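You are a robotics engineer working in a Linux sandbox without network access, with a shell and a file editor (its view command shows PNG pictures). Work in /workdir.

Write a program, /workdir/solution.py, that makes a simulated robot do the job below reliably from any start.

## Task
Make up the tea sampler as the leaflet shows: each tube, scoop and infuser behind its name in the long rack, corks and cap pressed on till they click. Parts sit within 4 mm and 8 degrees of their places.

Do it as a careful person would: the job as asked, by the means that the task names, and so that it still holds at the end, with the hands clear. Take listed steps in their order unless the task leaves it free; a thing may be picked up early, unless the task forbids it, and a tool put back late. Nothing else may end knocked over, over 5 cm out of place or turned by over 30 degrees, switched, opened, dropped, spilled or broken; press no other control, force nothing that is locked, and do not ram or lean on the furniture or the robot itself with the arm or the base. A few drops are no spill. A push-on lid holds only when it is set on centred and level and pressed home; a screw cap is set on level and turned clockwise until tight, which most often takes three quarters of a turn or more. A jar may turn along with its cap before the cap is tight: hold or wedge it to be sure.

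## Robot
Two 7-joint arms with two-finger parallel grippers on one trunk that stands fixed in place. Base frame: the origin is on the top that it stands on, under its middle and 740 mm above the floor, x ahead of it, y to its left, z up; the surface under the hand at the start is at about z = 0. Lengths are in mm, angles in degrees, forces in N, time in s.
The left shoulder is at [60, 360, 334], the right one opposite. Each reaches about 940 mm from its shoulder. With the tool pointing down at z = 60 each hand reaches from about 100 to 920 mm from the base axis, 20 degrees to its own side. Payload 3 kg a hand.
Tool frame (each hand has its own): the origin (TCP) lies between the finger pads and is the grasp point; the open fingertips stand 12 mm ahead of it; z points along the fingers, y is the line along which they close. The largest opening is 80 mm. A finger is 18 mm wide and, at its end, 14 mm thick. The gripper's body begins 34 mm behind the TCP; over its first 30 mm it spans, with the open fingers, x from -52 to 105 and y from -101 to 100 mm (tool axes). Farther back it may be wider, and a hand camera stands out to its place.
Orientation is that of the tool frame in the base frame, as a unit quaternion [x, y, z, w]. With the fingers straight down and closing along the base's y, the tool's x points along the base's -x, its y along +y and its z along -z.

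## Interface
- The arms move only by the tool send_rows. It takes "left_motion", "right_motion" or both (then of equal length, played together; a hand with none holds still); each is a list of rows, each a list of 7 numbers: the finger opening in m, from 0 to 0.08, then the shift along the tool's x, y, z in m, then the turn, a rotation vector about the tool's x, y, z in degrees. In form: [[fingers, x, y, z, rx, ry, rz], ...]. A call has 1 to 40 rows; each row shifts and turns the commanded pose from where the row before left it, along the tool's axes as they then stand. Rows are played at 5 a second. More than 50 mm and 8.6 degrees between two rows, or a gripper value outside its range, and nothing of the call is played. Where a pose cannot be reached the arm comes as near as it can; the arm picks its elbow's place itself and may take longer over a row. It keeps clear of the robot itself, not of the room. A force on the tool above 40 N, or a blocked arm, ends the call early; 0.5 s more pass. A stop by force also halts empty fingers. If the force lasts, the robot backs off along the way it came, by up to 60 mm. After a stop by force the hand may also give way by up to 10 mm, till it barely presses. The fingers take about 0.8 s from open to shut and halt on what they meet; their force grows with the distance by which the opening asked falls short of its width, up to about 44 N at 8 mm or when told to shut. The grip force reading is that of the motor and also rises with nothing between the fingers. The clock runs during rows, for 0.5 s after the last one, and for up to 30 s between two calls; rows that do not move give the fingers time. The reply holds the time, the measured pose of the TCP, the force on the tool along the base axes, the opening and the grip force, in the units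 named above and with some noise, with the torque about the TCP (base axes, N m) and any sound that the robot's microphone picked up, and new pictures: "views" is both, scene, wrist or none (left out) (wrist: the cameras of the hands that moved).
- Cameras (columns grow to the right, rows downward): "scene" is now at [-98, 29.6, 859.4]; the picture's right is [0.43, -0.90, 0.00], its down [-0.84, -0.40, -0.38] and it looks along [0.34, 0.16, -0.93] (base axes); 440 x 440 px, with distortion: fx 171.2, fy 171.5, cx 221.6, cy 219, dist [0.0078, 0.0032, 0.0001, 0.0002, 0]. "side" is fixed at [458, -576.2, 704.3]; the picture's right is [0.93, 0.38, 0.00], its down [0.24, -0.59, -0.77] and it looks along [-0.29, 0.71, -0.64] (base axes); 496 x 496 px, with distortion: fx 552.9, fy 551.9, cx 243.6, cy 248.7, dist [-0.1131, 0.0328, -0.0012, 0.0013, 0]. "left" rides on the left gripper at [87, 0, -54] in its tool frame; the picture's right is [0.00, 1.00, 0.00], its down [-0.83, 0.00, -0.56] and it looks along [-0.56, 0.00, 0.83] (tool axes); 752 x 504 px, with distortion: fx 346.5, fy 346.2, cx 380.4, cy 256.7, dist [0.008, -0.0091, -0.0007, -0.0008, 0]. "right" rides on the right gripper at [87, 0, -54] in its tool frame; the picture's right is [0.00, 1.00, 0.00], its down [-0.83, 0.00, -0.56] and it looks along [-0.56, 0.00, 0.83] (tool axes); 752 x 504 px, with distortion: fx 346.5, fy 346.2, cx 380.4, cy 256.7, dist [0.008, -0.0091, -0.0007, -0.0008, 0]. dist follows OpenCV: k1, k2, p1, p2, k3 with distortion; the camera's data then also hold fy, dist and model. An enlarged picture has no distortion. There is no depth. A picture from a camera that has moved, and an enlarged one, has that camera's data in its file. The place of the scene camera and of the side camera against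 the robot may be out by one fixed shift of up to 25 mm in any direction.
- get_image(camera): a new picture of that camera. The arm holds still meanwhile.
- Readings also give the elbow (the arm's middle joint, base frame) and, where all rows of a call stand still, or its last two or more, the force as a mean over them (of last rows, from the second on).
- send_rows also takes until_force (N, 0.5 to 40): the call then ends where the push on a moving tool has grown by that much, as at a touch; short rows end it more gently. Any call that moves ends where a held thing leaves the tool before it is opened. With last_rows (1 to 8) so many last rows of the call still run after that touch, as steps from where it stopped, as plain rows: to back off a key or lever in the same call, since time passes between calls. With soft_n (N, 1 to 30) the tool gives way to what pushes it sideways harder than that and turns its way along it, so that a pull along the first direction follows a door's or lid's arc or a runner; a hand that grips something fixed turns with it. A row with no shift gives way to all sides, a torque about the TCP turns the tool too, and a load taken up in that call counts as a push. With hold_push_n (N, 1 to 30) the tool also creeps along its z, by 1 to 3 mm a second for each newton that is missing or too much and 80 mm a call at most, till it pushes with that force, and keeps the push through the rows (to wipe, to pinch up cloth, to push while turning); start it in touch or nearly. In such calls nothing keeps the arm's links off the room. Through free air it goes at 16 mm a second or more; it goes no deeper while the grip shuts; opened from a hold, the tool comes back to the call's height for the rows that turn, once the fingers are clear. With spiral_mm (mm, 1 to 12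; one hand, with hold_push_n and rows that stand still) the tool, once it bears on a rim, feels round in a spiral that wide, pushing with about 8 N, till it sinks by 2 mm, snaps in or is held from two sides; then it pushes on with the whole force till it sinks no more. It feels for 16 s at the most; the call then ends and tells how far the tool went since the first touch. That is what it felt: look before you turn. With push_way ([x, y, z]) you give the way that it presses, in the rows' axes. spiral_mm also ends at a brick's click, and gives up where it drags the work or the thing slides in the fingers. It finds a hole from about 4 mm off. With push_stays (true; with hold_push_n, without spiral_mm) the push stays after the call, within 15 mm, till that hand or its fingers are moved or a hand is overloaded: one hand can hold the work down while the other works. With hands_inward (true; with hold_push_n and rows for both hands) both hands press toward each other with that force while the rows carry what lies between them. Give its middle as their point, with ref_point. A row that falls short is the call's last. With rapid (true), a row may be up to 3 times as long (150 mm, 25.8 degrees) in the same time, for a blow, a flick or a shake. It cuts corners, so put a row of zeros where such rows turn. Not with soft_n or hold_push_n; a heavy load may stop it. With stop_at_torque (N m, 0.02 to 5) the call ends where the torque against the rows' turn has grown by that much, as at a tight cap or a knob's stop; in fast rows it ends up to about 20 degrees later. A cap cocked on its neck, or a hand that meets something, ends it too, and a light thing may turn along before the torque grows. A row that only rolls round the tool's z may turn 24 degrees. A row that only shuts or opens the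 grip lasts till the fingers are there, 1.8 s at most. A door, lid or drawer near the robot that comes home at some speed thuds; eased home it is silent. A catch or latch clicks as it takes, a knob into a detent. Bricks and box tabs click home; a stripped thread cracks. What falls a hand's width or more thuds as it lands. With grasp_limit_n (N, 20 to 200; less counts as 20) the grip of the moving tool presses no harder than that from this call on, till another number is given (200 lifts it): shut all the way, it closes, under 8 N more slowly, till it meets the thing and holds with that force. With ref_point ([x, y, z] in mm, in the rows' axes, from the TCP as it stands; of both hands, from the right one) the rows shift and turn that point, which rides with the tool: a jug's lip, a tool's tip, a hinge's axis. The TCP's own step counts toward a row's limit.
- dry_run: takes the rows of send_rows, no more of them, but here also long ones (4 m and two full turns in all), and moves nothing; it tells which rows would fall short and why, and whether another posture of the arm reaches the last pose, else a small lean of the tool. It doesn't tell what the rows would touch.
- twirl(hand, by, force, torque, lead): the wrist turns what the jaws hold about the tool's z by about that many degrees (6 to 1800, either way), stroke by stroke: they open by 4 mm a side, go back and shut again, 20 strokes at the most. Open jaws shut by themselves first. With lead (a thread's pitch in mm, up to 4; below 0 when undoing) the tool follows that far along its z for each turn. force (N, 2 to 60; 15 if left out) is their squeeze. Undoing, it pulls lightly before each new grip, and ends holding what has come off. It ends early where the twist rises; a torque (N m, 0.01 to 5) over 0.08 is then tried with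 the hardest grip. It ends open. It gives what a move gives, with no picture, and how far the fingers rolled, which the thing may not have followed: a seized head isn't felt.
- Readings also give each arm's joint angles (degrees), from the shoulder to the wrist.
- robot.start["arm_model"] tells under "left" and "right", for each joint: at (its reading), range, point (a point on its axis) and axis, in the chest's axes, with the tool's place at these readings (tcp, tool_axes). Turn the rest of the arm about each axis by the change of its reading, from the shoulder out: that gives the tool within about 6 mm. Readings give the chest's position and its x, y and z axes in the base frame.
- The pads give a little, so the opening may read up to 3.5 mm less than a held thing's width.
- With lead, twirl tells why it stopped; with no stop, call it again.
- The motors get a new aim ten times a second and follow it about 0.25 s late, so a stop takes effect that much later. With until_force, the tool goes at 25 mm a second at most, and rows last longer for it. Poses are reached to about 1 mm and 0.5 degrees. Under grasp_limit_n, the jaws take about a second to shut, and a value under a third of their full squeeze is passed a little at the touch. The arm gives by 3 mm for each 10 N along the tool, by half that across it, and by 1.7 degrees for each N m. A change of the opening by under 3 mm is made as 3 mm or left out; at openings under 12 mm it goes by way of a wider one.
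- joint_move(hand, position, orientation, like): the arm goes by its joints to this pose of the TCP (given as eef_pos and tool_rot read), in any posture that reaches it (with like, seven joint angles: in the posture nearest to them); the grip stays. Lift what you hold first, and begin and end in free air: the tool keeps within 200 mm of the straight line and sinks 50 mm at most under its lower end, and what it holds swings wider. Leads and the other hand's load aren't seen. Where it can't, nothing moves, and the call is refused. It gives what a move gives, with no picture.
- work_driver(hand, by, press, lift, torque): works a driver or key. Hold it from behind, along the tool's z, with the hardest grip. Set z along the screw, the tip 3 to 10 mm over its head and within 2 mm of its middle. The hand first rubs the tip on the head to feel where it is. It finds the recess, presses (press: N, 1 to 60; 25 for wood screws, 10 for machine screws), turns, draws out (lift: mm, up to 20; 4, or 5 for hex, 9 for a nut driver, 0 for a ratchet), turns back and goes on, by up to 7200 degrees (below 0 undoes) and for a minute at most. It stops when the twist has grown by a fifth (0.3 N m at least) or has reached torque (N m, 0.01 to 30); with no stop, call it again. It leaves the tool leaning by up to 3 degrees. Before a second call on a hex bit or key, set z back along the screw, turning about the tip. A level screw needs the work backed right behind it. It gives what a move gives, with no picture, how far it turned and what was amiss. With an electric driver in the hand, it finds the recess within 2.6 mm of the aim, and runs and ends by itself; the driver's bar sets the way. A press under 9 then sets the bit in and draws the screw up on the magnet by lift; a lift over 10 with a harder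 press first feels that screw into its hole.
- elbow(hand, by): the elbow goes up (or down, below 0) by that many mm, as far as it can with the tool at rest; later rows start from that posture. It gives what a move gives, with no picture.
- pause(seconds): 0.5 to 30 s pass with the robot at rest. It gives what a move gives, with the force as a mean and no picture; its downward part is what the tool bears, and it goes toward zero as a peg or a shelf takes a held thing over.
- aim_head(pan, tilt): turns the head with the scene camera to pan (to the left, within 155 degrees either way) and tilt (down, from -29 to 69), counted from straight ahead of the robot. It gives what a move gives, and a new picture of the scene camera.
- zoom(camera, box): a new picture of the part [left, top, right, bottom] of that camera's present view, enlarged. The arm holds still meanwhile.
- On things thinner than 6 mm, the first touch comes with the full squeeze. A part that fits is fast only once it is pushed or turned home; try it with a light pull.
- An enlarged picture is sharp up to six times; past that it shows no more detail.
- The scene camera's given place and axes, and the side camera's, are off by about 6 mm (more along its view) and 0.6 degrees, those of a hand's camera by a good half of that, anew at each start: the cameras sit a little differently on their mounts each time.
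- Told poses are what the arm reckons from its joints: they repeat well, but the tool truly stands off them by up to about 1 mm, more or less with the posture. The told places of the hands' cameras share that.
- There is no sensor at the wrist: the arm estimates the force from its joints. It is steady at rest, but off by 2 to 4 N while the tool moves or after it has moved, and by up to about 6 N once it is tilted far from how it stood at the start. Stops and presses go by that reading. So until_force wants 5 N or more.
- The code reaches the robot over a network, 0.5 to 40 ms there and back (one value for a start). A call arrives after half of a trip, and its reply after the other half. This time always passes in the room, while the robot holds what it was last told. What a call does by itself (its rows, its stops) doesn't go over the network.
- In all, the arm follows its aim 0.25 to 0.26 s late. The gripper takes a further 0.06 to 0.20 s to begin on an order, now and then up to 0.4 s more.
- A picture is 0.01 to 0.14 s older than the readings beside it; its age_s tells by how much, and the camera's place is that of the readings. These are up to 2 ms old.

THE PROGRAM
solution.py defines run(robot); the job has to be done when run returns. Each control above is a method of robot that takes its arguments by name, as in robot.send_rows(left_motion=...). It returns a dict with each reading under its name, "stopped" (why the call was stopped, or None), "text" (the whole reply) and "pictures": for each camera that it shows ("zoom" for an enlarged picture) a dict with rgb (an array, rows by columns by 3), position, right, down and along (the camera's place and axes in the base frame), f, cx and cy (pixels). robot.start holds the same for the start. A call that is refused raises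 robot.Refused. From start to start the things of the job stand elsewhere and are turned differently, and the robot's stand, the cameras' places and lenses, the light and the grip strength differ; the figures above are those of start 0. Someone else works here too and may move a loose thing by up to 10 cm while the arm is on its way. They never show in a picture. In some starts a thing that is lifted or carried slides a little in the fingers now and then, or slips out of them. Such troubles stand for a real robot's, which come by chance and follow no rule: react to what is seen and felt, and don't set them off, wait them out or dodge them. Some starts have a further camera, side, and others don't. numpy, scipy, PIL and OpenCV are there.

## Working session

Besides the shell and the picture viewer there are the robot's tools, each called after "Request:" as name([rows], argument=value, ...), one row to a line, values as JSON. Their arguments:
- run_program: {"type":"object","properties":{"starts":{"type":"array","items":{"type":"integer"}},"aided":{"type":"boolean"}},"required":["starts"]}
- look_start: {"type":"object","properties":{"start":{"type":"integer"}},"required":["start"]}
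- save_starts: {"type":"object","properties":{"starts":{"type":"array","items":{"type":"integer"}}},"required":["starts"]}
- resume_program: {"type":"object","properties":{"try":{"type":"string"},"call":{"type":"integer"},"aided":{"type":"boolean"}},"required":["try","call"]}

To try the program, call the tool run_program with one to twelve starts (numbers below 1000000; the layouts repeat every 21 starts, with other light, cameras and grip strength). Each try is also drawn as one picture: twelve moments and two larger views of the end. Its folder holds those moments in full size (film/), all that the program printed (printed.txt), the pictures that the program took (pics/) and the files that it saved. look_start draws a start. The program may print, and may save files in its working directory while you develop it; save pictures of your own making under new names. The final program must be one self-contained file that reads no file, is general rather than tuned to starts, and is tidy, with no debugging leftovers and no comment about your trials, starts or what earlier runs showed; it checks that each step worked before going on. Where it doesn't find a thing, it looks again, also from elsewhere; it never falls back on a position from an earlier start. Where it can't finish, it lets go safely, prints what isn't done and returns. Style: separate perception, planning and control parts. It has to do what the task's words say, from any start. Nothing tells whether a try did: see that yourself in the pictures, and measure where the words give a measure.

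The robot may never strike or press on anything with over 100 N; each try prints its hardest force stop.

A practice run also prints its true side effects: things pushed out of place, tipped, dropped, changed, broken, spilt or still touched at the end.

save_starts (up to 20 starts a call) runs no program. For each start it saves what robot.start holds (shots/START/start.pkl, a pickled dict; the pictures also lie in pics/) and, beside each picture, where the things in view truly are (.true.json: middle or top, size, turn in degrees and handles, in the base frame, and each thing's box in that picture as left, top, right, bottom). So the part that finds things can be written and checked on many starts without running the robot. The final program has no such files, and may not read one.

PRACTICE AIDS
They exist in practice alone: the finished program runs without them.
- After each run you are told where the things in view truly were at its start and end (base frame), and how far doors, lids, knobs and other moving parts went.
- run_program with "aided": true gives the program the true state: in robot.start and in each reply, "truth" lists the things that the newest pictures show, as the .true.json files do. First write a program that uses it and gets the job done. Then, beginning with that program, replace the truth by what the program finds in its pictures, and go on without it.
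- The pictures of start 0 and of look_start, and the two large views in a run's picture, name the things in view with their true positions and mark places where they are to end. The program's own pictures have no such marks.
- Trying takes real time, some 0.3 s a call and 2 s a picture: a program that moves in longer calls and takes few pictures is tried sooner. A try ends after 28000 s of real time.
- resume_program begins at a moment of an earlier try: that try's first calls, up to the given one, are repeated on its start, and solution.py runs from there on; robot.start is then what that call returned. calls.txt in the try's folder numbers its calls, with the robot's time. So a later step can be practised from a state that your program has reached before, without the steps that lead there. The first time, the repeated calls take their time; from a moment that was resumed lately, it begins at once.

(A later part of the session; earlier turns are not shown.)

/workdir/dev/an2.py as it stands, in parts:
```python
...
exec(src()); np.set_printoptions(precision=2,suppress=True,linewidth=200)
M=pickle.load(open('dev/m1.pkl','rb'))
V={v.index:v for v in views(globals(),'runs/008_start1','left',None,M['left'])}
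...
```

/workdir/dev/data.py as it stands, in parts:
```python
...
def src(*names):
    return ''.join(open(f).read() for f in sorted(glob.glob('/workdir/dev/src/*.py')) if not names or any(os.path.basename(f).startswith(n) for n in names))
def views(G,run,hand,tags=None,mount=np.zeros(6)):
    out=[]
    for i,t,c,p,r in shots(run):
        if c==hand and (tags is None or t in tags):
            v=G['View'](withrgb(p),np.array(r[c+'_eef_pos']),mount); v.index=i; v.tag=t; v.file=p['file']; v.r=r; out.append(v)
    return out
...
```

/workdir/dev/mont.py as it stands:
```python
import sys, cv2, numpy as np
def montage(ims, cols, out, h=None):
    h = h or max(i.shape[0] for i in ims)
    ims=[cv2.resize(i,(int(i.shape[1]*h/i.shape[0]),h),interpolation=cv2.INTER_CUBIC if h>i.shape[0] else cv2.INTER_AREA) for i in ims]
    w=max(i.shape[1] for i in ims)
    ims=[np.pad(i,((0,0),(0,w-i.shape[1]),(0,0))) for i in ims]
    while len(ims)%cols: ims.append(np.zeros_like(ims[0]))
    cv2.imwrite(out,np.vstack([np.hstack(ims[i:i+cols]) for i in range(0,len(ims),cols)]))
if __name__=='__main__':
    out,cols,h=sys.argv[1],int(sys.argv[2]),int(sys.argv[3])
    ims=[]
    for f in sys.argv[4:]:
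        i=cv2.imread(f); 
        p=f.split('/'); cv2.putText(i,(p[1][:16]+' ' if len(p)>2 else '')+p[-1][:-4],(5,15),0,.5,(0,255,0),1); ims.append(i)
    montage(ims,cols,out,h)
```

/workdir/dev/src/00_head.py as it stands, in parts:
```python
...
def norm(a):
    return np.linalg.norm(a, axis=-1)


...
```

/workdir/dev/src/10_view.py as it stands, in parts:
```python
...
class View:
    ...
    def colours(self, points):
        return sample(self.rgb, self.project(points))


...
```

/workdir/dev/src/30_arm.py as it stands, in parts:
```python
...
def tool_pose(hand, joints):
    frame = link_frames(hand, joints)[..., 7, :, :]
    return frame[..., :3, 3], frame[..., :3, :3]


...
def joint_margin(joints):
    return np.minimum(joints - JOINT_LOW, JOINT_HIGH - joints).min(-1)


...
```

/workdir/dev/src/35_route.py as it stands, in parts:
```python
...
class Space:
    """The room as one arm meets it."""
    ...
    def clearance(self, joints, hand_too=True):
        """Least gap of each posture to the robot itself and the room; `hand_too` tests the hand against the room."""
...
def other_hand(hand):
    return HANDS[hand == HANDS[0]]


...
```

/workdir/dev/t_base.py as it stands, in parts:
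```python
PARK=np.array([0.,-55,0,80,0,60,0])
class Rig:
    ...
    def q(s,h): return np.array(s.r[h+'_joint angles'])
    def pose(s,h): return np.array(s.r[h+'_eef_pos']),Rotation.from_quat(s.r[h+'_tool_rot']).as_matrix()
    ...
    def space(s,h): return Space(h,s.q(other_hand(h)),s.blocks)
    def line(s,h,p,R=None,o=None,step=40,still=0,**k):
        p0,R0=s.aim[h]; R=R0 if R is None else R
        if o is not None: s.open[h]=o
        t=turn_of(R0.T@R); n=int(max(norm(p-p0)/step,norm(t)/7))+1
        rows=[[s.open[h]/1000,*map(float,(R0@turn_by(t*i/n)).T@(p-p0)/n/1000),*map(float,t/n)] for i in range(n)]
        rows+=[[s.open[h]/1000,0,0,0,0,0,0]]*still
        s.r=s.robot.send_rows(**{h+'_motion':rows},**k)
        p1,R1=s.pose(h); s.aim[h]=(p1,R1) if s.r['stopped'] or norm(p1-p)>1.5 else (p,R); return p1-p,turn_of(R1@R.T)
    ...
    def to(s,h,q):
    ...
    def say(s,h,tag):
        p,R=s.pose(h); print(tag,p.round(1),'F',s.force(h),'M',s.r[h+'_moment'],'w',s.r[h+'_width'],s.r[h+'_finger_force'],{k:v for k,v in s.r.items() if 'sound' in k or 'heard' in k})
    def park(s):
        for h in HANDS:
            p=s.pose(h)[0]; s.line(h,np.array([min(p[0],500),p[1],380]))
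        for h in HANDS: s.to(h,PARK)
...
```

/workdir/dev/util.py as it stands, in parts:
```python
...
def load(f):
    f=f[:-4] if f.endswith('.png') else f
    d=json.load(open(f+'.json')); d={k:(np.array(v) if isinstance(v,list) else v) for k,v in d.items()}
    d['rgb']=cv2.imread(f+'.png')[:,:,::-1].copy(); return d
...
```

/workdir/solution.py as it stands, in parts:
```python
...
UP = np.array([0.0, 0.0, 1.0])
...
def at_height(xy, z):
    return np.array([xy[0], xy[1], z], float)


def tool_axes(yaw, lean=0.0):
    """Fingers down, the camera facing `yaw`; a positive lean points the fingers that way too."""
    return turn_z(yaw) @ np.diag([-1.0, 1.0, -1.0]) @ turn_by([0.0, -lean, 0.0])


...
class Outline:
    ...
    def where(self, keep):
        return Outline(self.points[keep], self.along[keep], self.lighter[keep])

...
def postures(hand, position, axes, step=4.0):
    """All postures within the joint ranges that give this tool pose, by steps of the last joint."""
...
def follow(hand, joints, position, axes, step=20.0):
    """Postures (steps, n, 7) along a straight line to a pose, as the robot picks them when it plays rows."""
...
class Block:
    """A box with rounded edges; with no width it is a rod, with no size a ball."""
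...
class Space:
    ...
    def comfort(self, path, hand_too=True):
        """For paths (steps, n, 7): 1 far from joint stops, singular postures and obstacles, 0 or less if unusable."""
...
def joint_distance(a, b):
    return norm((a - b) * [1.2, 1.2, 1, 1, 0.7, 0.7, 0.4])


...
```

View /workdir/v/a.png

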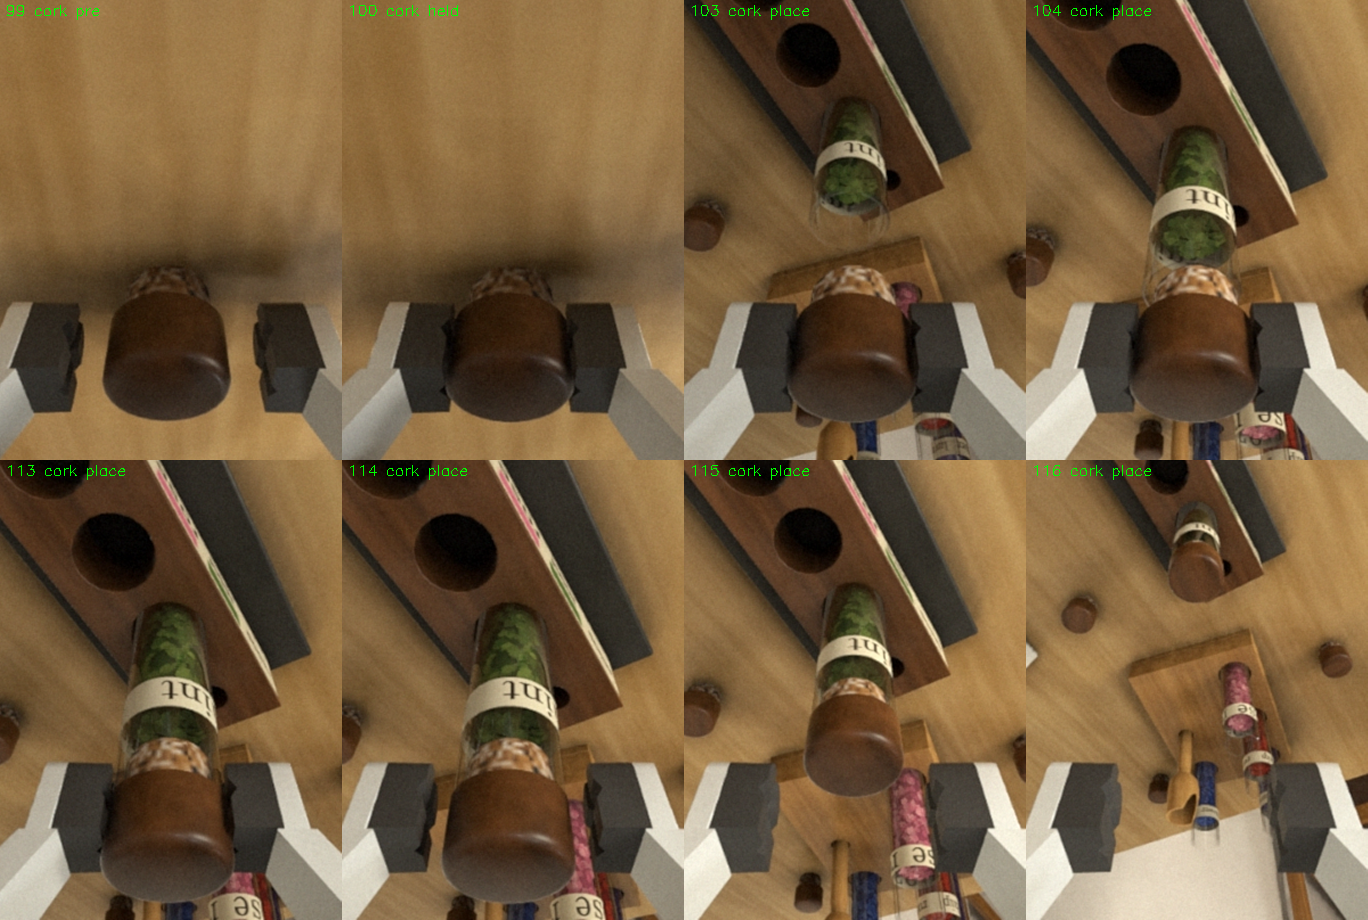

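```bash
cd /workdir; python3 - <<'EOF'
import pickle
log=pickle.load(open('runs/008_start1/log.pkl','rb'))
base=set(log[9][2])
for i,(n,k,r,t) in enumerate(log):
    odd=[l for l in r.get('text','').split('\n') if not l.startswith(('left','right','time','chest','head','stopped'))]
    ex={a:b for a,b in r.items() if a not in base and 'mean' not in a and 'allow' not in a}
    if (odd or ex) and i: print(i,n,odd,ex)
print(list(base))
for i in (66,67,68): r=log[i][2]; print(i,r['time_s'],r['left_eef_pos'],r['left_width'],r['left_ft_force'])
for i in range(104,115): r=log[i][2]; print(i,r['time_s'],r['right_eef_pos'],r['right_width'],r['right_ft_force'],r.get('right_mean force'))
EOF
tail -5 runs/008_start1/calls.txt | cut -c1-300
```

```text
19 send_rows [] {'stopped in row 6 (left hand)': "the force on the tool changed by as much as was asked; the commanded pose now lies on the row's line, as far along as the tool got"}
22 send_rows [] {'stopped in row 5 (left hand)': "the force on the tool changed by as much as was asked; the commanded pose now lies on the row's line, as far along as the tool got"}
31 send_rows [] {'stopped in row 5 (left hand)': "the force on the tool changed by as much as was asked; the commanded pose now lies on the row's line, as far along as the tool got"}
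34 send_rows [] {'stopped in row 4 (left hand)': "the force on the tool changed by as much as was asked; the commanded pose now lies on the row's line, as far along as the tool got"}
37 send_rows [] {'stopped in row 4 (left hand)': "the force on the tool changed by as much as was asked; the commanded pose now lies on the row's line, as far along as the tool got"}
40 send_rows [] {'stopped in row 5 (left hand)': "the force on the tool changed by as much as was asked; the commanded pose now lies on the row's line, as far along as the tool got"}
43 send_rows [] {'stopped in row 5 (left hand)': "the force on the tool changed by as much as was asked; the commanded pose now lies on the row's line, as far along as the tool got"}
49 send_rows [] {'stopped in row 5 (left hand)': "the force on the tool changed by as much as was asked; the commanded pose now lies on the row's line, as far along as the tool got"}
52 send_rows [] {'stopped in row 4 (left hand)': "the force on the tool changed by as much as was asked; the commanded pose now lies on the row's line, as far along as the tool got"}
55 send_rows [] {'stopped in row 4 (left hand)': "the force on the tool changed by as much as was asked; the commanded pose now lies on the row's line, as far along as the tool got"}
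58 send_rows [] {'stopped in row 5 (left hand)': "the force on the tool changed by as much as was asked; the commanded pose now lies on the row's line, as far along as the tool got"}
68 send_rows [] {'stopped in row 4 (left hand)': 'the held thing left the tool; the commanded pose is now the measured one'}
111 send_rows ['heard: snap'] {'heard': 'snap'}
['time_s', 'left_width', 'right_finger_force', 'right_elbow', 'right_moment', 'truth', 'left_moment', 'left_elbow', 'right_width', 'left_finger_force', 'left_tool_rot', 'left_eef_pos', 'right_tool_rot', 'stopped', 'left_joint angles', 'chest axes', 'chest position', 'left_ft_force', 'head pan, tilt', 'right_eef_pos', 'right_ft_force', 'text', "left joints allow a turn about the tool's z of", 'pics', 'right_joint angles']
66 86.9 [330.1, 379.0, 96.6] 41.6 [1.7, -0.8, 0.9]
67 88.2 [329.9, 378.9, 96.2] 26.0 [1.8, -0.7, 1.0]
68 89.3 [330.1, 379.2, 169.3] 0.0 [2.2, -1.5, 0.0]
104 144.5 [266.2, 126.1, 131.9] 26.2 [-1.6, 2.0, -0.2] [-1.07, 1.93, -0.51]
105 145.7 [266.3, 126.2, 126.4] 26.2 [-0.9, 1.9, 0.0] [-0.95, 1.78, 0.06]
106 146.8 [266.4, 126.0, 124.6] 26.2 [-0.4, 0.7, 0.0] [-0.35, 0.66, 0.18]
107 147.9 [266.7, 126.2, 124.2] 26.2 [0.6, 0.4, 2.5] [0.51, 0.58, 1.96]
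108 149.0 [267.0, 126.4, 124.0] 26.2 [-0.2, -0.9, 5.1] [0.04, -0.91, 5.03]
109 150.2 [265.7, 126.5, 122.1] 26.2 [0.3, 1.0, 9.9] [0.33, 0.88, 10.19]
110 151.3 [265.8, 127.0, 121.8] 26.2 [-1.1, 0.2, 20.2] [-1.03, 0.25, 20.07]
111 152.4 [266.4, 127.3, 120.9] 26.2 [-0.8, -1.7, 26.1] [-0.83, -1.77, 26.33]
112 153.6 [266.8, 126.8, 117.5] 26.2 [-1.8, 0.4, 30.7] [-1.58, 0.31, 31.62]
113 154.3 [266.8, 126.5, 116.9] 26.2 [-2.0, 0.8, 31.0] None
114 156.0 [266.7, 126.4, 117.0] 36.2 [0.8, -0.5, 1.3] [1.03, -0.5, 1.74]
112 153.6 s send_rows
113 154.3 s send_rows
114 156.0 s send_rows
115 156.9 s send_rows
116 158.0 s send_rows
```

```bash
cd /workdir; cat > dev/t1.py <<'EOF'
def run(robot):
    g=Rig(robot); h='left'; g.open[h]=0; p,R=g.pose(h)
    for z in (3,6,10,14,18,24,32,45,60,90):
        g.line(h,p+z*UP,R,views='wrist'); g.say(h,'up %d'%z); print([ (t['centre'],t['tilt']) for t in g.r['truth'] if 'lav' in t['name']],g.r.get('heard'))
        if g.r['stopped']: break
EOF
cat dev/src/*.py dev/t_base.py dev/t1.py dev/log.py > solution.py
```

```text
(no output)
```

Request:
resume_program(try="008_start1", call=67, aided=true)

```text
start 1: the program ran to its end; ended at 96 s after 10 calls; force stops 0; side effects: ts tube3 is still touched; picture: runs/009_start1/film.png
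truly, at the start (base frame, mm): sampler rack middle [266.0, 0.0, 21.0], turned -90.0 degrees; mint tube middle [314.0, -340.0, 56.0], turned -103.0 degrees; rose tube middle [309.0, 265.0, 56.0], turned -89.0 degrees; chamomile tube middle [392.0, -382.0, 56.0], turned -79.0 degrees; lavender tube middle [330.0, 379.0, 56.0], turned -115.0 degrees; marigold tube middle [326.0, -397.0, 56.0], turned -55.0 degrees; cornflower tube middle [397.0, 367.0, 56.0], turned -91.0 degrees; rosehip tube middle [320.0, 322.0, 56.0], turned -104.0 degrees; cinnamon tube middle [302.0, -283.0, 56.0], turned -94.0 degrees; tea scoop middle [387.0, 310.0, 60.0], turned -101.0 degrees; stick infuser middle [380.0, -326.0, 56.0], turned -78.0 degrees; cork stopper middle [227.0, 302.0, 14.0], turned -173.0 degrees; cork stopper middle [467.0, 384.0, 14.0], turned 87.0 degrees; cork stopper middle [394.0, 151.0, 14.0], turned -130.0 degrees; cork stopper middle [80.0, 136.0, 14.0], turned 129.0 degrees; cork stopper middle [146.0, 147.0, 14.0], turned 110.0 degrees
truly, at the end (base frame, mm): sampler rack middle [266.0, 0.0, 21.0], turned -90.0 degrees; mint tube middle [267.0, 126.0, 62.0], turned -78.0 degrees; rose tube middle [309.0, 265.0, 56.0], turned -89.0 degrees; chamomile tube middle [392.0, -382.0, 56.0], turned -79.0 degrees; lavender tube middle [331.0, 380.0, 143.0], turned -117.0 degrees; marigold tube middle [326.0, -397.0, 56.0], turned -55.0 degrees; cornflower tube middle [397.0, 367.0, 56.0], turned -91.0 degrees; rosehip tube middle [320.0, 322.0, 56.0], turned -104.0 degrees; cinnamon tube middle [302.0, -283.0, 56.0], turned -94.0 degrees; tea scoop middle [387.0, 310.0, 60.0], turned -101.0 degrees; stick infuser middle [380.0, -326.0, 56.0], turned -78.0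 degrees; cork stopper middle [227.0, 302.0, 14.0], turned -173.0 degrees; cork stopper middle [467.0, 384.0, 14.0], turned 87.0 degrees; cork stopper middle [394.0, 151.0, 14.0], turned -130.0 degrees; cork stopper middle [80.0, 136.0, 14.0], turned 129.0 degrees; cork stopper middle [146.0, 147.0, 14.0], turned 110.0 degrees
up 3 [329.7 378.7  99.1] F [ 1.8 -0.2  1.1] M [-0.25, 0.32, -0.09] w 25.9 21.3 {}
[([331.0, 379.0, 56.0], 0)] None
up 6 [329.6 379.  102.2] F [ 2.1 -0.5 -0.9] M [-0.26, 0.39, -0.12] w 25.7 32.9 {}
[([331.0, 379.0, 59.0], 0)] None
up 10 [329.8 378.9 106.3] F [ 1.6 -0.9 -1.6] M [-0.22, 0.38, -0.06] w 25.7 33.0 {}
[([331.0, 379.0, 63.0], 0)] None
up 14 [329.6 378.8 110.7] F [ 1.6 -1.  -1.2] M [-0.25, 0.36, -0.06] w 25.7 33.1 {}
[([331.0, 379.0, 68.0], 0)] None
up 18 [330.2 378.8 114. ] F [ 2.2 -0.6 -1.8] M [-0.32, 0.36, -0.08] w 25.7 33.1 {}
[([331.0, 379.0, 71.0], 0)] None
up 24 [330.3 379.  120.2] F [ 2.6 -1.2 -1.3] M [-0.25, 0.38, -0.12] w 25.7 32.9 {}
[([331.0, 379.0, 77.0], 0)] None
up 32 [330.3 378.8 127.6] F [ 1.4 -1.4 -1.8] M [-0.26, 0.26, -0.12] w 25.7 33.5 {}
[([331.0, 379.0, 85.0], 0)] None
up 45 [330.6 379.  141.2] F [ 1.9 -1.  -0.6] M [-0.12, 0.26, -0.12] w 25.7 33.3 {}
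[([332.0, 379.0, 98.0], 0)] None
up 60 [330.4 379.2 156.3] F [ 1.8 -1.2 -1.7] M [-0.13, 0.34, -0.14] w 25.7 32.6 {}
[([331.0, 380.0, 113.0], 0)] None
up 90 [330.4 379.6 186.3] F [ 2.3 -1.2 -2.7] M [-0.23, 0.39, -0.19] w 25.7 32.8 {}
[([331.0, 380.0, 143.0], 0)] None
real 22 cpu 0
```

```bash
cd /workdir
cat > dev/t1.py <<'EOF'
def run(robot):
    g=Rig(robot); T=robot.start['truth']; th=lambda n:[t for t in T if n in t['name']]
    g.park()
    def look(h,target,yaws,off,dist,tag,z=2.5):
        best=None
        for yaw in yaws:
            R=tool_axes(yaw,off-34.3); p=np.array(target)-R@np.array([-.563,0,.826])*dist-R@np.array([87,0,-54.])
            Q=postures(h,p,R)
            if not len(Q): continue
            c=g.space(h).comfort(Q[None]); m=np.where(c>.2,c-joint_distance(Q,g.q(h))/150,-99); k=m.argmax()
            if m[k]>-99 and (best is None or m[k]>best[0]): best=m[k],Q[k]
        if best and g.to(h,best[1]):
            robot.tag=tag; robot.zoom(camera=h,box=[int(380-376/z),int(257-252/z),int(380+376/z),int(257+252/z)])
        else: print('no',tag,yaws)
    g.blocks[0]=Block(np.array([300.,0,0]),(600,1500,100))
    s=np.array(th('scoop')[0]['centre']); y=th('scoop')[0]['yaw']+90
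    for yaw,off in ((0,0),(0,40),(0,60),(90,60),(-90,60),(45,45),(-45,45),(180,30)): look('left',at_height(s,85),[y+yaw],off,220,'scoop',3)
    g.to('left',PARK)
    s=np.array(th('infuser')[0]['centre'])
    for yaw,off in ((0,0),(90,50),(30,55)): look('right',at_height(s,70),[yaw,yaw+20,yaw-20],off,240,'infuser',2.5)
    for yaw,off in ((180,10),(180,40),(180,60),(135,50)): look('right',[80,-172,12],[yaw,yaw-20,yaw-40],off,300,'cap',6)
EOF
cat dev/src/*.py dev/t_base.py dev/t1.py dev/log.py > solution.py
```

```text
(no output)
```

Request:
run_program(starts=[1], aided=true)

```text
start 1: the program ran to its end; ended at 51 s after 29 calls; force stops 0; side effects: none; picture: runs/010_start1/film.png
truly, at the start (base frame, mm): sampler rack middle [266.0, 0.0, 21.0], turned -90.0 degrees; mint tube middle [314.0, -340.0, 56.0], turned -103.0 degrees; rose tube middle [309.0, 265.0, 56.0], turned -89.0 degrees; chamomile tube middle [392.0, -382.0, 56.0], turned -79.0 degrees; lavender tube middle [330.0, 379.0, 56.0], turned -115.0 degrees; marigold tube middle [326.0, -397.0, 56.0], turned -55.0 degrees; cornflower tube middle [397.0, 367.0, 56.0], turned -91.0 degrees; rosehip tube middle [320.0, 322.0, 56.0], turned -104.0 degrees; cinnamon tube middle [302.0, -283.0, 56.0], turned -94.0 degrees; tea scoop middle [387.0, 310.0, 60.0], turned -101.0 degrees; stick infuser middle [380.0, -326.0, 56.0], turned -78.0 degrees; cork stopper middle [227.0, 302.0, 14.0], turned -173.0 degrees; cork stopper middle [467.0, 384.0, 14.0], turned 87.0 degrees; cork stopper middle [394.0, 151.0, 14.0], turned -130.0 degrees; cork stopper middle [80.0, 136.0, 14.0], turned 129.0 degrees; cork stopper middle [146.0, 147.0, 14.0], turned 110.0 degrees
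truly, at the end (base frame, mm): sampler rack middle [266.0, 0.0, 21.0], turned -90.0 degrees; mint tube middle [314.0, -340.0, 56.0], turned -103.0 degrees; rose tube middle [309.0, 265.0, 56.0], turned -89.0 degrees; chamomile tube middle [392.0, -382.0, 56.0], turned -79.0 degrees; lavender tube middle [330.0, 379.0, 56.0], turned -115.0 degrees; marigold tube middle [326.0, -397.0, 56.0], turned -55.0 degrees; cornflower tube middle [397.0, 367.0, 56.0], turned -91.0 degrees; rosehip tube middle [320.0, 322.0, 56.0], turned -104.0 degrees; cinnamon tube middle [302.0, -283.0, 56.0], turned -94.0 degrees; tea scoop middle [387.0, 310.0, 60.0], turned -101.0 degrees; stick infuser middle [380.0, -326.0, 56.0], turned -78.0 degrees; cork stopper middle [227.0, 302.0, 14.0], turned -173.0 degrees; cork stopper middle [467.0, 384.0, 14.0], turned 87.0 degrees; cork stopper middle [394.0, 151.0, 14.0], turned -130.0 degrees; cork stopper middle [80.0, 136.0, 14.0], turned 129.0 degrees; cork stopper middle [146.0, 147.0, 14.0], turned 110.0 degrees
no scoop [-11.0]
no scoop [-11.0]
no scoop [-101.0]
no scoop [34.0]
no scoop [-56.0]
no scoop [169.0]
no infuser [0, 20, -20]
   REFUSED joint_move it found no way there; nothing moved
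no cap [180, 160, 140]
no cap [180, 160, 140]
no cap [135, 115, 95]
real 46 cpu 1
```

```bash
cd /workdir; python3 dev/mont.py v/a.png 4 320 runs/010_start1/pics/*zoom.png
```

```text
(no output)
```

View /workdir/v/a.png

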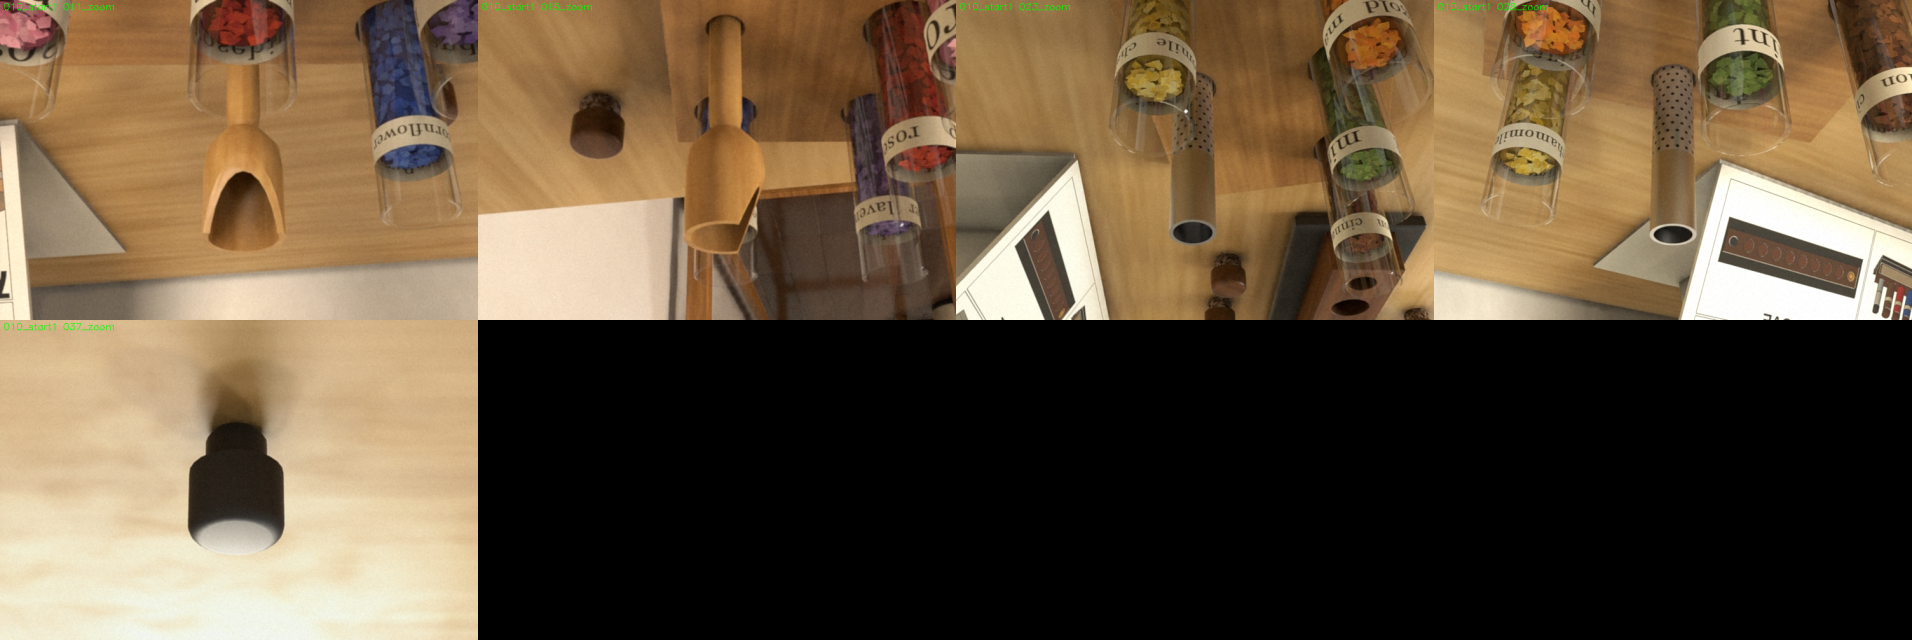

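```bash
cd /workdir; cat > dev/an3.py <<'EOF'
import sys; sys.path.insert(0,'dev')
from data import *; from mont import montage
exec(src()); np.set_printoptions(precision=2,suppress=True,linewidth=200)
M=pickle.load(open('dev/m1.pkl','rb')); run='runs/010_start1'
V=views(globals(),run,'left',None,M['left'])[1:]+views(globals(),run,'right',None,M['right'])[1:]
def side(v,c,xr,zr,s):
    d=at_height(v.position-c,0); d/=norm(d); ex=np.cross(UP,d)
    xs=np.arange(xr[0],xr[1],1/s); zs=np.arange(zr[1],zr[0],-1/s)
    im=np.clip(v.colours(c+xs[None,:,None]*ex+zs[:,None,None]*UP)*1.2,0,255).astype(np.uint8)[:,:,::-1].copy(); ov=im.copy()
    for x in range(xr[0],xr[1],5): cv2.line(ov,(int((x-xr[0])*s),0),(int((x-xr[0])*s),2000),(255,255,0),1); cv2.putText(im,str(x),(int((x-xr[0])*s)-6,10),0,.33,(0,255,0),1)
    for z in range(zr[0],zr[1],5): cv2.line(ov,(0,int((zr[1]-z)*s)),(2000,int((zr[1]-z)*s)),(255,255,0),1); cv2.putText(im,str(z),(0,int((zr[1]-z)*s)+4),0,.33,(0,255,0),1)
    e=v.position-c-UP*zr[1]; print('elev',np.degrees(np.arctan2(e[2],norm(e[:2]))).round(),'bearing',np.degrees(np.arctan2(d[1],d[0])).round())
    return cv2.addWeighted(im,.8,ov,.2,0)
ims=[side(V[0],np.array([387.,310,0]),(-20,20),(55,125),10),side(V[1],np.array([387.,310,0]),(-20,20),(55,125),10),side(V[2],np.array([380.,-326,0]),(-20,20),(50,120),10),side(V[4],np.array([80.,-172,0]),(-20,20),(-20,50),10)]
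montage(ims,4,'v/a.png')
EOF
python3 dev/an3.py
```

```text
elev 20.0 bearing 169.0
elev 20.0 bearing -101.0
elev 29.0 bearing -90.0
elev 23.0 bearing -0.0
```

View /workdir/v/a.png

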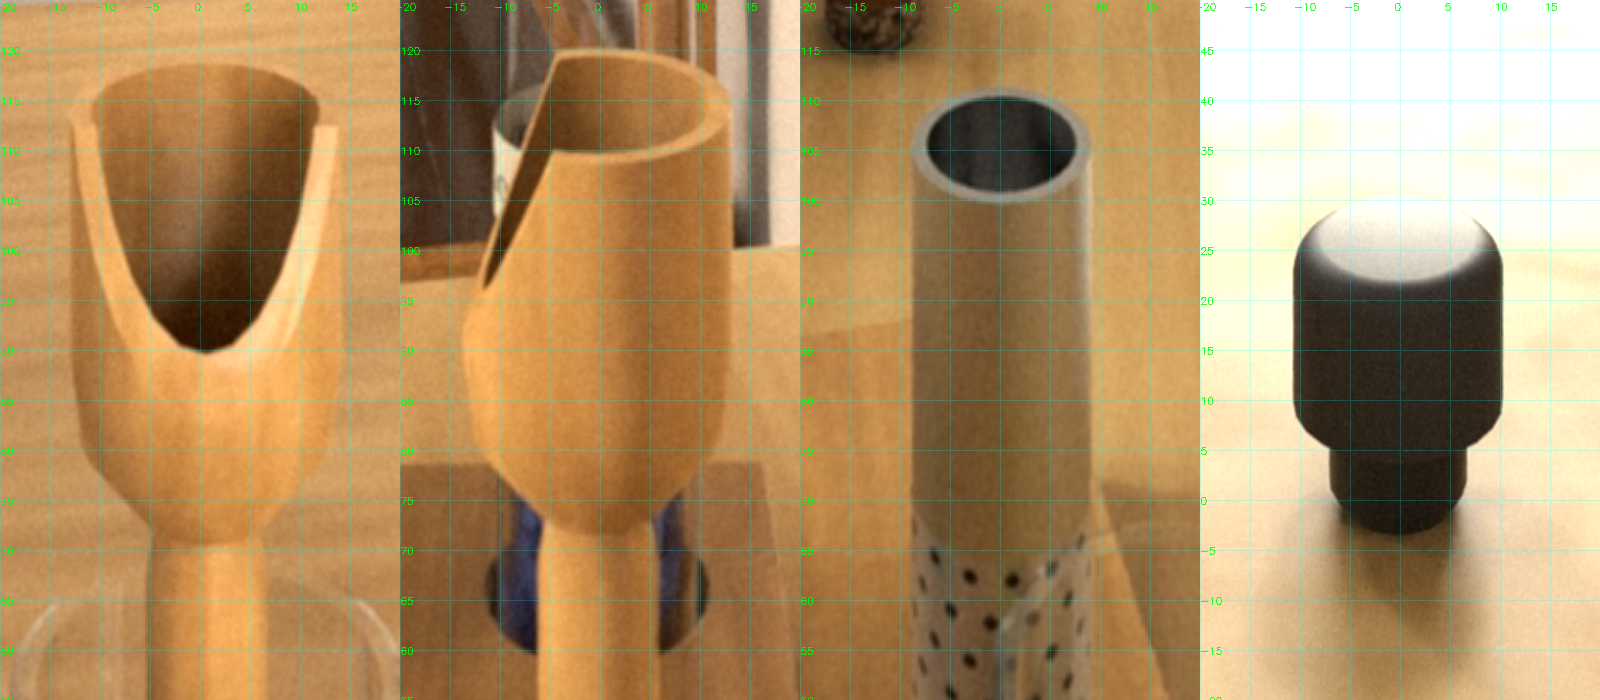

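```bash
cd /workdir
cat > dev/an4.py <<'EOF'
import sys; sys.path.insert(0,'dev')
from data import *
exec(src()); np.set_printoptions(precision=0,suppress=True,linewidth=200)
for run in sys.argv[1:]:
    log=pickle.load(open(run+'/log.pkl','rb')); last=None
    for i,(n,k,r,t) in enumerate(log):
        if n=='joint_move':
            h=k['hand']; a=np.array(last[h+'_joint angles']); b=np.array(k['like']); sp=Space(h,np.array(last[other_hand(h)+'_joint angles']),[])
            line=np.linspace(a,b,30); tcp=tool_pose(h,line)[0]
            if 'refused' in r: print(run,i,'REFUSED',h,a,b,tcp[0],tcp[-1],'clear',sp.clearance(line)[::3],'margin',joint_margin(b))
            elif np.abs(np.array(r[h+'_joint angles'])-b).max()>9: print(run,i,h,'asked',b,'got',np.array(r[h+'_joint angles']))
        if 'left_eef_pos' in r: last=r
EOF
python3 dev/an4.py runs/006* runs/007* runs/008* runs/010*; cat runs/006_start{0,3,4,11}/printed.txt | cut -c1-100 | uniq -c; cat dev/joint_dev.py | head -50
```

```text
runs/006_start0 16 REFUSED left [ 70. -89. -16. 160. -37. 109.   0.] [114. -91. -60. 169. -57. 110.  16.] [247. 330. 420.] [203. 206. 231.] clear [66. 63. 54. 45. 38. 31. 25. 21. 18. 16.] margin 4.7156302156227525
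runs/010_start1 15 right asked [ 20. -59. -49. 131. -17.  56. -31.] got [ 11. -52. -45. 132.  -5.  54. -40.]
runs/010_start1 26 REFUSED right [-11.  68.  97. 135. -85.  95. -22.] [-20.  88. 119. 169. -56. 117.  12.] [246.  86. 207.] [  76. -169.  222.] clear [55. 57. 59. 62. 64. 52. 36. 27. 28. 35.] margin 4.633424545790007
      1    REFUSED joint_move it found no way there; nothing moved
      1 no route
      1 real 93 cpu 6
      1 no route
      1 real 67 cpu 8
      1 no route
      1 real 110 cpu 8
      1 no route
      1 real 56 cpu 8
from finger_dev import *
def pads(g):
    a,c,d,e,k=g; L=[]
    for s in (-1,1):
        L+=[Outline.line([9,s*a,-2.5],[9,s*a,8],[0,s,0],12),Outline.line([7,s*48.6,c],[-7,s*48.6,c],[0,s,0],12),
            Outline.line([9,s*41.5,d],[9,s*47.5,d],[0,0,1],6),Outline.line([-9,s*41.5,e],[-9,s*46,e],[0,0,-1],4),Outline.line([-9,s*k,-3.5],[-9,s*k,-1],[0,-s,0],3)]
    return Outline.join(L)
def rack(g):
    hx=[-163]+list(np.arange(-3.5,4)*36)+[163]; hr=[6.5+g]+[13.5+g]*8+[9.5+g]
    return Outline.join([Outline.circle(np.array([x,0,42.]),r,16) for x,r in zip(hx,hr)])
D=[]
for run,h,m,P in cams:
    V=[]
    for i,t,c,p,r in shots(run):
        if c==h and t in('calib','survey'):
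            p=withrgb(p); R=np.stack([p['right'],p['down'],p['along']],1)@NOM.T
            p['position']=np.array(r[c+'_eef_pos'])+R@[87,0,-53.6]; V.append(View(p))
    p=dict(P[0]); p['rgb']=np.median([q['rgb'] for q in P],0)
    D.append(dict(run=run,h=h,V=V,F=toolview(p,m),x=np.r_[C[run,'tcp'][h][:9],0,np.zeros(3*len(V))]))
g=np.array([49.3,-5,10.5,-5,40.])
def res(d,x,g):
    d['F'].set_mount(x[:6]); e,n,s=d['EF']; out=[dot(d['F'].project(pads(g).points)-e,n)*(s>6)]
    o=rack(x[9]).placed(at_height(x[6:8],0),turn_z(x[8])).points
    for k,(v,(e,n,s)) in enumerate(zip(d['V'],d['E'])):
        v.set_mount(x[:6]); out.append(dot(v.project(o+x[10+3*k:13+3*k])-e,n)*(s>4)*.5)
    return np.concatenate(out+[x[10:]*1.0])
for it,reach in enumerate((7,4,3,2,2,2)):
    Js=[];rs=[]
    for d in D:
        x=d['x']; d['F'].set_mount(x[:6]); d['EF']=find_edges(d['F'],pads(g),reach)
        for v in d['V']: v.set_mount(x[:6])
        d['E']=[find_edges(v,rack(x[9]).placed(at_height(x[6:8],0),turn_z(x[8])),reach) for v in d['V']]
        z=np.r_[g,x]; r=res(d,x,g); J=np.stack([(res(d,(z+1e-3*e)[5:],(z+1e-3*e)[:5])-r)/1e-3 for e in np.eye(len(z))],1)
        w=1/np.sqrt(1+(r/(reach/4))**2); w[-len(x)+10:]=1; Js.append(J*w[:,None]); rs.append(r*w)
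    N=5+sum(len(d['x']) for d in D); H=np.zeros((N,N)); b=np.zeros(N); o=5; idx=[]
    for J,r,d in zip(Js,rs,D):
        i=np.r_[0:5,o:o+len(d['x'])]; o+=len(d['x']); H[np.ix_(i,i)]+=J.T@J; b[i]-=J.T@r; idx.append(i[5:])
    s=np.linalg.solve(H+1e-6*np.eye(N),b); g=g+s[:5]
    for d,i in zip(D,idx): d['x']=d['x']+s[i]
    print(g)
for d in D:
    T=[t for t in truth(d['run']) if 'rack' in t['name']][0]; x=d['x']; r=res(d,x,g)
    print(d['run'][-7:],d['h'],x[:6],x[6:9]-[*T['centre'][:2],T['yaw']],x[9].round(2),'view sd',x[10:].reshape(-1,3).std(0),'pad',np.median(abs(r[:74])).round(2),np.abs(r[:74]).max().round(1))
```

```bash
cd /workdir; cat > dev/t1.py <<'EOF'
def run(robot):
    g=Rig(robot); g.park(); h='left'; rng=np.random.default_rng(1)
    def jm(w):
        p,R=tool_pose(h,w)
        try: g.r=robot.joint_move(hand=h,position=p.tolist(),orientation=Rotation.from_matrix(R).as_quat().tolist(),like=np.array(w,float).tolist()); return (g.q(h)-w).round().astype(int)
        except robot.Refused: return 'X'
    import builtins
    for base,js in (([-20,-50,10,150,0,80,0],[(3,v) for v in (164,166,168,169,170,172)]),([-20,-30,10,120,0,60,0],[(5,-20),(5,-26),(5,-30),(6,110),(6,116),(4,155),(4,161)]),([-90,70,60,120,-50,90,0],[(1,88),(1,93),(1,97)])):
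        base=np.array(base,float); g.to(h,base)
        for j,v in js:
            w=base.copy(); w[j]=v; print(j,v,'clear %.0f'%g.space(h).clearance(w)[0],jm(w)); jm(base)
EOF
cat dev/src/*.py dev/t_base.py dev/t1.py dev/log.py > solution.py
```

```text
(no output)
```

Request:
run_program(starts=[1])

```text
start 1: the program ran to its end; ended at 88 s after 43 calls; force stops 3, the hardest at 68 N; side effects: none; picture: runs/011_start1/film.png
truly, at the start (base frame, mm): sampler rack middle [266.0, 0.0, 21.0], turned -90.0 degrees; mint tube middle [314.0, -340.0, 56.0], turned -103.0 degrees; rose tube middle [309.0, 265.0, 56.0], turned -89.0 degrees; chamomile tube middle [392.0, -382.0, 56.0], turned -79.0 degrees; lavender tube middle [330.0, 379.0, 56.0], turned -115.0 degrees; marigold tube middle [326.0, -397.0, 56.0], turned -55.0 degrees; cornflower tube middle [397.0, 367.0, 56.0], turned -91.0 degrees; rosehip tube middle [320.0, 322.0, 56.0], turned -104.0 degrees; cinnamon tube middle [302.0, -283.0, 56.0], turned -94.0 degrees; tea scoop middle [387.0, 310.0, 60.0], turned -101.0 degrees; stick infuser middle [380.0, -326.0, 56.0], turned -78.0 degrees; cork stopper middle [227.0, 302.0, 14.0], turned -173.0 degrees; cork stopper middle [467.0, 384.0, 14.0], turned 87.0 degrees; cork stopper middle [394.0, 151.0, 14.0], turned -130.0 degrees; cork stopper middle [80.0, 136.0, 14.0], turned 129.0 degrees; cork stopper middle [146.0, 147.0, 14.0], turned 110.0 degrees
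truly, at the end (base frame, mm): sampler rack middle [266.0, 0.0, 21.0], turned -90.0 degrees; mint tube middle [314.0, -340.0, 56.0], turned -103.0 degrees; rose tube middle [309.0, 265.0, 56.0], turned -89.0 degrees; chamomile tube middle [392.0, -382.0, 56.0], turned -79.0 degrees; lavender tube middle [330.0, 379.0, 56.0], turned -115.0 degrees; marigold tube middle [326.0, -397.0, 56.0], turned -55.0 degrees; cornflower tube middle [397.0, 367.0, 56.0], turned -91.0 degrees; rosehip tube middle [320.0, 322.0, 56.0], turned -104.0 degrees; cinnamon tube middle [302.0, -283.0, 56.0], turned -94.0 degrees; tea scoop middle [387.0, 310.0, 60.0], turned -101.0 degrees; stick infuser middle [380.0, -326.0, 56.0], turned -78.0 degrees; cork stopper middle [227.0, 302.0, 14.0], turned -173.0 degrees; cork stopper middle [467.0, 384.0, 14.0], turned 87.0 degrees; cork stopper middle [394.0, 151.0, 14.0], turned -130.0 degrees; cork stopper middle [80.0, 136.0, 14.0], turned 129.0 degrees; cork stopper middle [146.0, 147.0, 14.0], turned 110.0 degrees
3 164 clear 71 [0 0 0 0 0 0 0]
3 166 clear 71 [1 0 0 0 0 0 0]
3 168 clear 63 [ 2  0 -2  0 -1  0  1]
3 169 clear 59 [ 2  0 -2  0 -1  0  1]
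3 170 clear 54 [ 1  0 -1  0 -1  0  0]
3 172 clear 45 [ 1  0 -1  0 -1  0  1]
5 -20 clear 71 [-1  0  0  0 -1  0  2]
5 -26 clear 71 [-1  0  1  0 -1  0  1]
5 -30 clear 71 [ 0  0  0  0 -1  0  1]
6 110 clear 37 [0 0 0 0 0 0 0]
6 116 clear 37 [-2  0  1  0  1  0 -1]
4 155 clear 71 [ 3  0 -2  0 -1  0 -1]
4 161 clear 71 [ 2  0 -2  0  0  0 -1]
   stopped 38 joint_move stopped (left hand): the force on the tool passed its limit at 68 N (the readings are from after the stop); the commanded pose is now the measured one
1 88 clear -136 [  0 -17   0   0   1  -1  -1]
   stopped 40 joint_move stopped (left hand): the force on the tool passed its limit at 40 N (the readings are from after the stop); the commanded pose is now the measured one
1 93 clear -138 [  1 -23  -1   0   1  -1  -1]
   stopped 42 joint_move stopped (left hand): the force on the tool passed its limit at 40 N (the readings are from after the stop); the commanded pose is now the measured one
1 97 clear -142 [  1 -27  -1   1   1  -2  -1]
real 67 cpu 0
```

```bash
cd /workdir; cat > dev/t1.py <<'EOF'
def run(robot):
    g=Rig(robot); g.park()
    def probe(h,p0,p1,yaw,lean,tag):
        R=tool_axes(yaw,lean); p0=np.array(p0,float); p1=np.array(p1,float); Q=postures(h,p0,R)
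        if not len(Q): print(tag,'none'); return
        sp=Space(h,g.q(other_hand(h)),[]); path=follow(h,Q,p1,R); c=np.minimum(g.space(h).comfort(Q[None])*14,joint_margin(path).min(0)); k=c.argmax()
        if c[k]<2 or not g.to(h,Q[k]): print(tag,'cannot',c[k]); return
        n=40; d=R.T@(p1-p0)/n/1000
        r=robot.dry_run(**{h+'_motion':[[.04,*map(float,d),0,0,0]]*n})
        qs=[g.q(h)]
        for i in range(n): qs.append(follow(h,qs[-1],p0+(p1-p0)*(i+1)/n,R)[-1,0])
        qs=np.array(qs[1:]); print(tag,'|',r['text'][:330].replace('\n',' ; ')); print('    clear',sp.clearance(qs)[3::4].round().astype(int),'margin',joint_margin(qs)[3::4].round().astype(int))
    probe('right',[250,0,260],[50,0,260],180,0,'mast cam out')
    probe('right',[250,0,260],[50,0,260],90,0,'mast long')
    probe('right',[250,160,260],[50,160,260],180,0,'beside mast')
    probe('right',[250,360,250],[90,360,250],135,0,'other base')
    g.to('right',PARK)
    probe('left',[360,300,240],[160,340,240],-165,35,'own base lean')
    probe('left',[300,60,240],[60,200,240],90,20,'own base 2')
    probe('left',[250,100,240],[50,60,240],-135,0,'mast left')
EOF
cat dev/src/*.py dev/t_base.py dev/t1.py dev/log.py > solution.py
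```

```text
(no output)
```

Request:
run_program(starts=[1])

```text
start 1: the program ran to its end; ended at 54 s after 31 calls; force stops 0; side effects: none; picture: runs/012_start1/film.png
truly, at the start (base frame, mm): sampler rack middle [266.0, 0.0, 21.0], turned -90.0 degrees; mint tube middle [314.0, -340.0, 56.0], turned -103.0 degrees; rose tube middle [309.0, 265.0, 56.0], turned -89.0 degrees; chamomile tube middle [392.0, -382.0, 56.0], turned -79.0 degrees; lavender tube middle [330.0, 379.0, 56.0], turned -115.0 degrees; marigold tube middle [326.0, -397.0, 56.0], turned -55.0 degrees; cornflower tube middle [397.0, 367.0, 56.0], turned -91.0 degrees; rosehip tube middle [320.0, 322.0, 56.0], turned -104.0 degrees; cinnamon tube middle [302.0, -283.0, 56.0], turned -94.0 degrees; tea scoop middle [387.0, 310.0, 60.0], turned -101.0 degrees; stick infuser middle [380.0, -326.0, 56.0], turned -78.0 degrees; cork stopper middle [227.0, 302.0, 14.0], turned -173.0 degrees; cork stopper middle [467.0, 384.0, 14.0], turned 87.0 degrees; cork stopper middle [394.0, 151.0, 14.0], turned -130.0 degrees; cork stopper middle [80.0, 136.0, 14.0], turned 129.0 degrees; cork stopper middle [146.0, 147.0, 14.0], turned 110.0 degrees
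truly, at the end (base frame, mm): sampler rack middle [266.0, 0.0, 21.0], turned -90.0 degrees; mint tube middle [314.0, -340.0, 56.0], turned -103.0 degrees; rose tube middle [309.0, 265.0, 56.0], turned -89.0 degrees; chamomile tube middle [392.0, -382.0, 56.0], turned -79.0 degrees; lavender tube middle [330.0, 379.0, 56.0], turned -115.0 degrees; marigold tube middle [326.0, -397.0, 56.0], turned -55.0 degrees; cornflower tube middle [397.0, 367.0, 56.0], turned -91.0 degrees; rosehip tube middle [320.0, 322.0, 56.0], turned -104.0 degrees; cinnamon tube middle [302.0, -283.0, 56.0], turned -94.0 degrees; tea scoop middle [387.0, 310.0, 60.0], turned -101.0 degrees; stick infuser middle [380.0, -326.0, 56.0], turned -78.0 degrees; cork stopper middle [227.0, 302.0, 14.0], turned -173.0 degrees; cork stopper middle [467.0, 384.0, 14.0], turned 87.0 degrees; cork stopper middle [394.0, 151.0, 14.0], turned -130.0 degrees; cork stopper middle [80.0, 136.0, 14.0], turned 129.0 degrees; cork stopper middle [146.0, 147.0, 14.0], turned 110.0 degrees
mast cam out | every row is in reach
    clear [42 41 40 39 38 38 37 37 22  2] margin [24 23 21 20 19 18 18 17 17 17]
mast long | right hand would fall short: row 36, 37, 38, 39, 40 (row 36: the arm would meet the robot's body; short by 5.0 mm and 0.0 degrees; no clear posture reaches the last pose from here; it does with the tool turned by [-21.0, 21.0, 0.0] degrees about the base axes)
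    clear [ 71  73  75  76  56  36  17  -3 -23 -43] margin [24 23 21 20 19 19 18 17 17 17]
beside mast | right hand would fall short: row 24, 25, 26, 27, 28, 29, 30, 31, 32, 33, 34, 35, 36, 37, 38, 39, 40 (row 24: the arm would meet the other arm; short by 5.0 mm and 0.0 degrees; no clear posture reaches the last pose from here)
    clear [ 56  54  42  23   5 -12 -28 -41 -49 -49] margin [43 42 40 39 37 36 35 34 33 32]
other base | right hand would fall short: row 14, 15, 16, 17, 18, 19, 20, 21, 22, 23, 24, 25, 26, 27, 28, 29, 30, 31, 32, 33, 34, 35, 36, 37, 38, 39, 40 (row 14: the arm would meet the other arm; short by 4.0 mm and 0.0 degrees; no clear posture reaches the last pose from here)
    clear [ 22   6 -10 -25 -41 -55 -69 -79 -79 -93] margin [54 55 55 56 56 57 57 58 58 58]
own base lean cannot -0.31288633105515373
own base 2 | every row is in reach
    clear [91 91 89 86 82 71 54 38 26 20] margin [16 15 14 13 13 12 11  8  5  2]
mast left | every row is in reach
    clear [ 34  29  22  17  10   8  -6 -14 -14 -11] margin [12 11 11 10 10 10 10 10 11 11]
real 44 cpu 0
```

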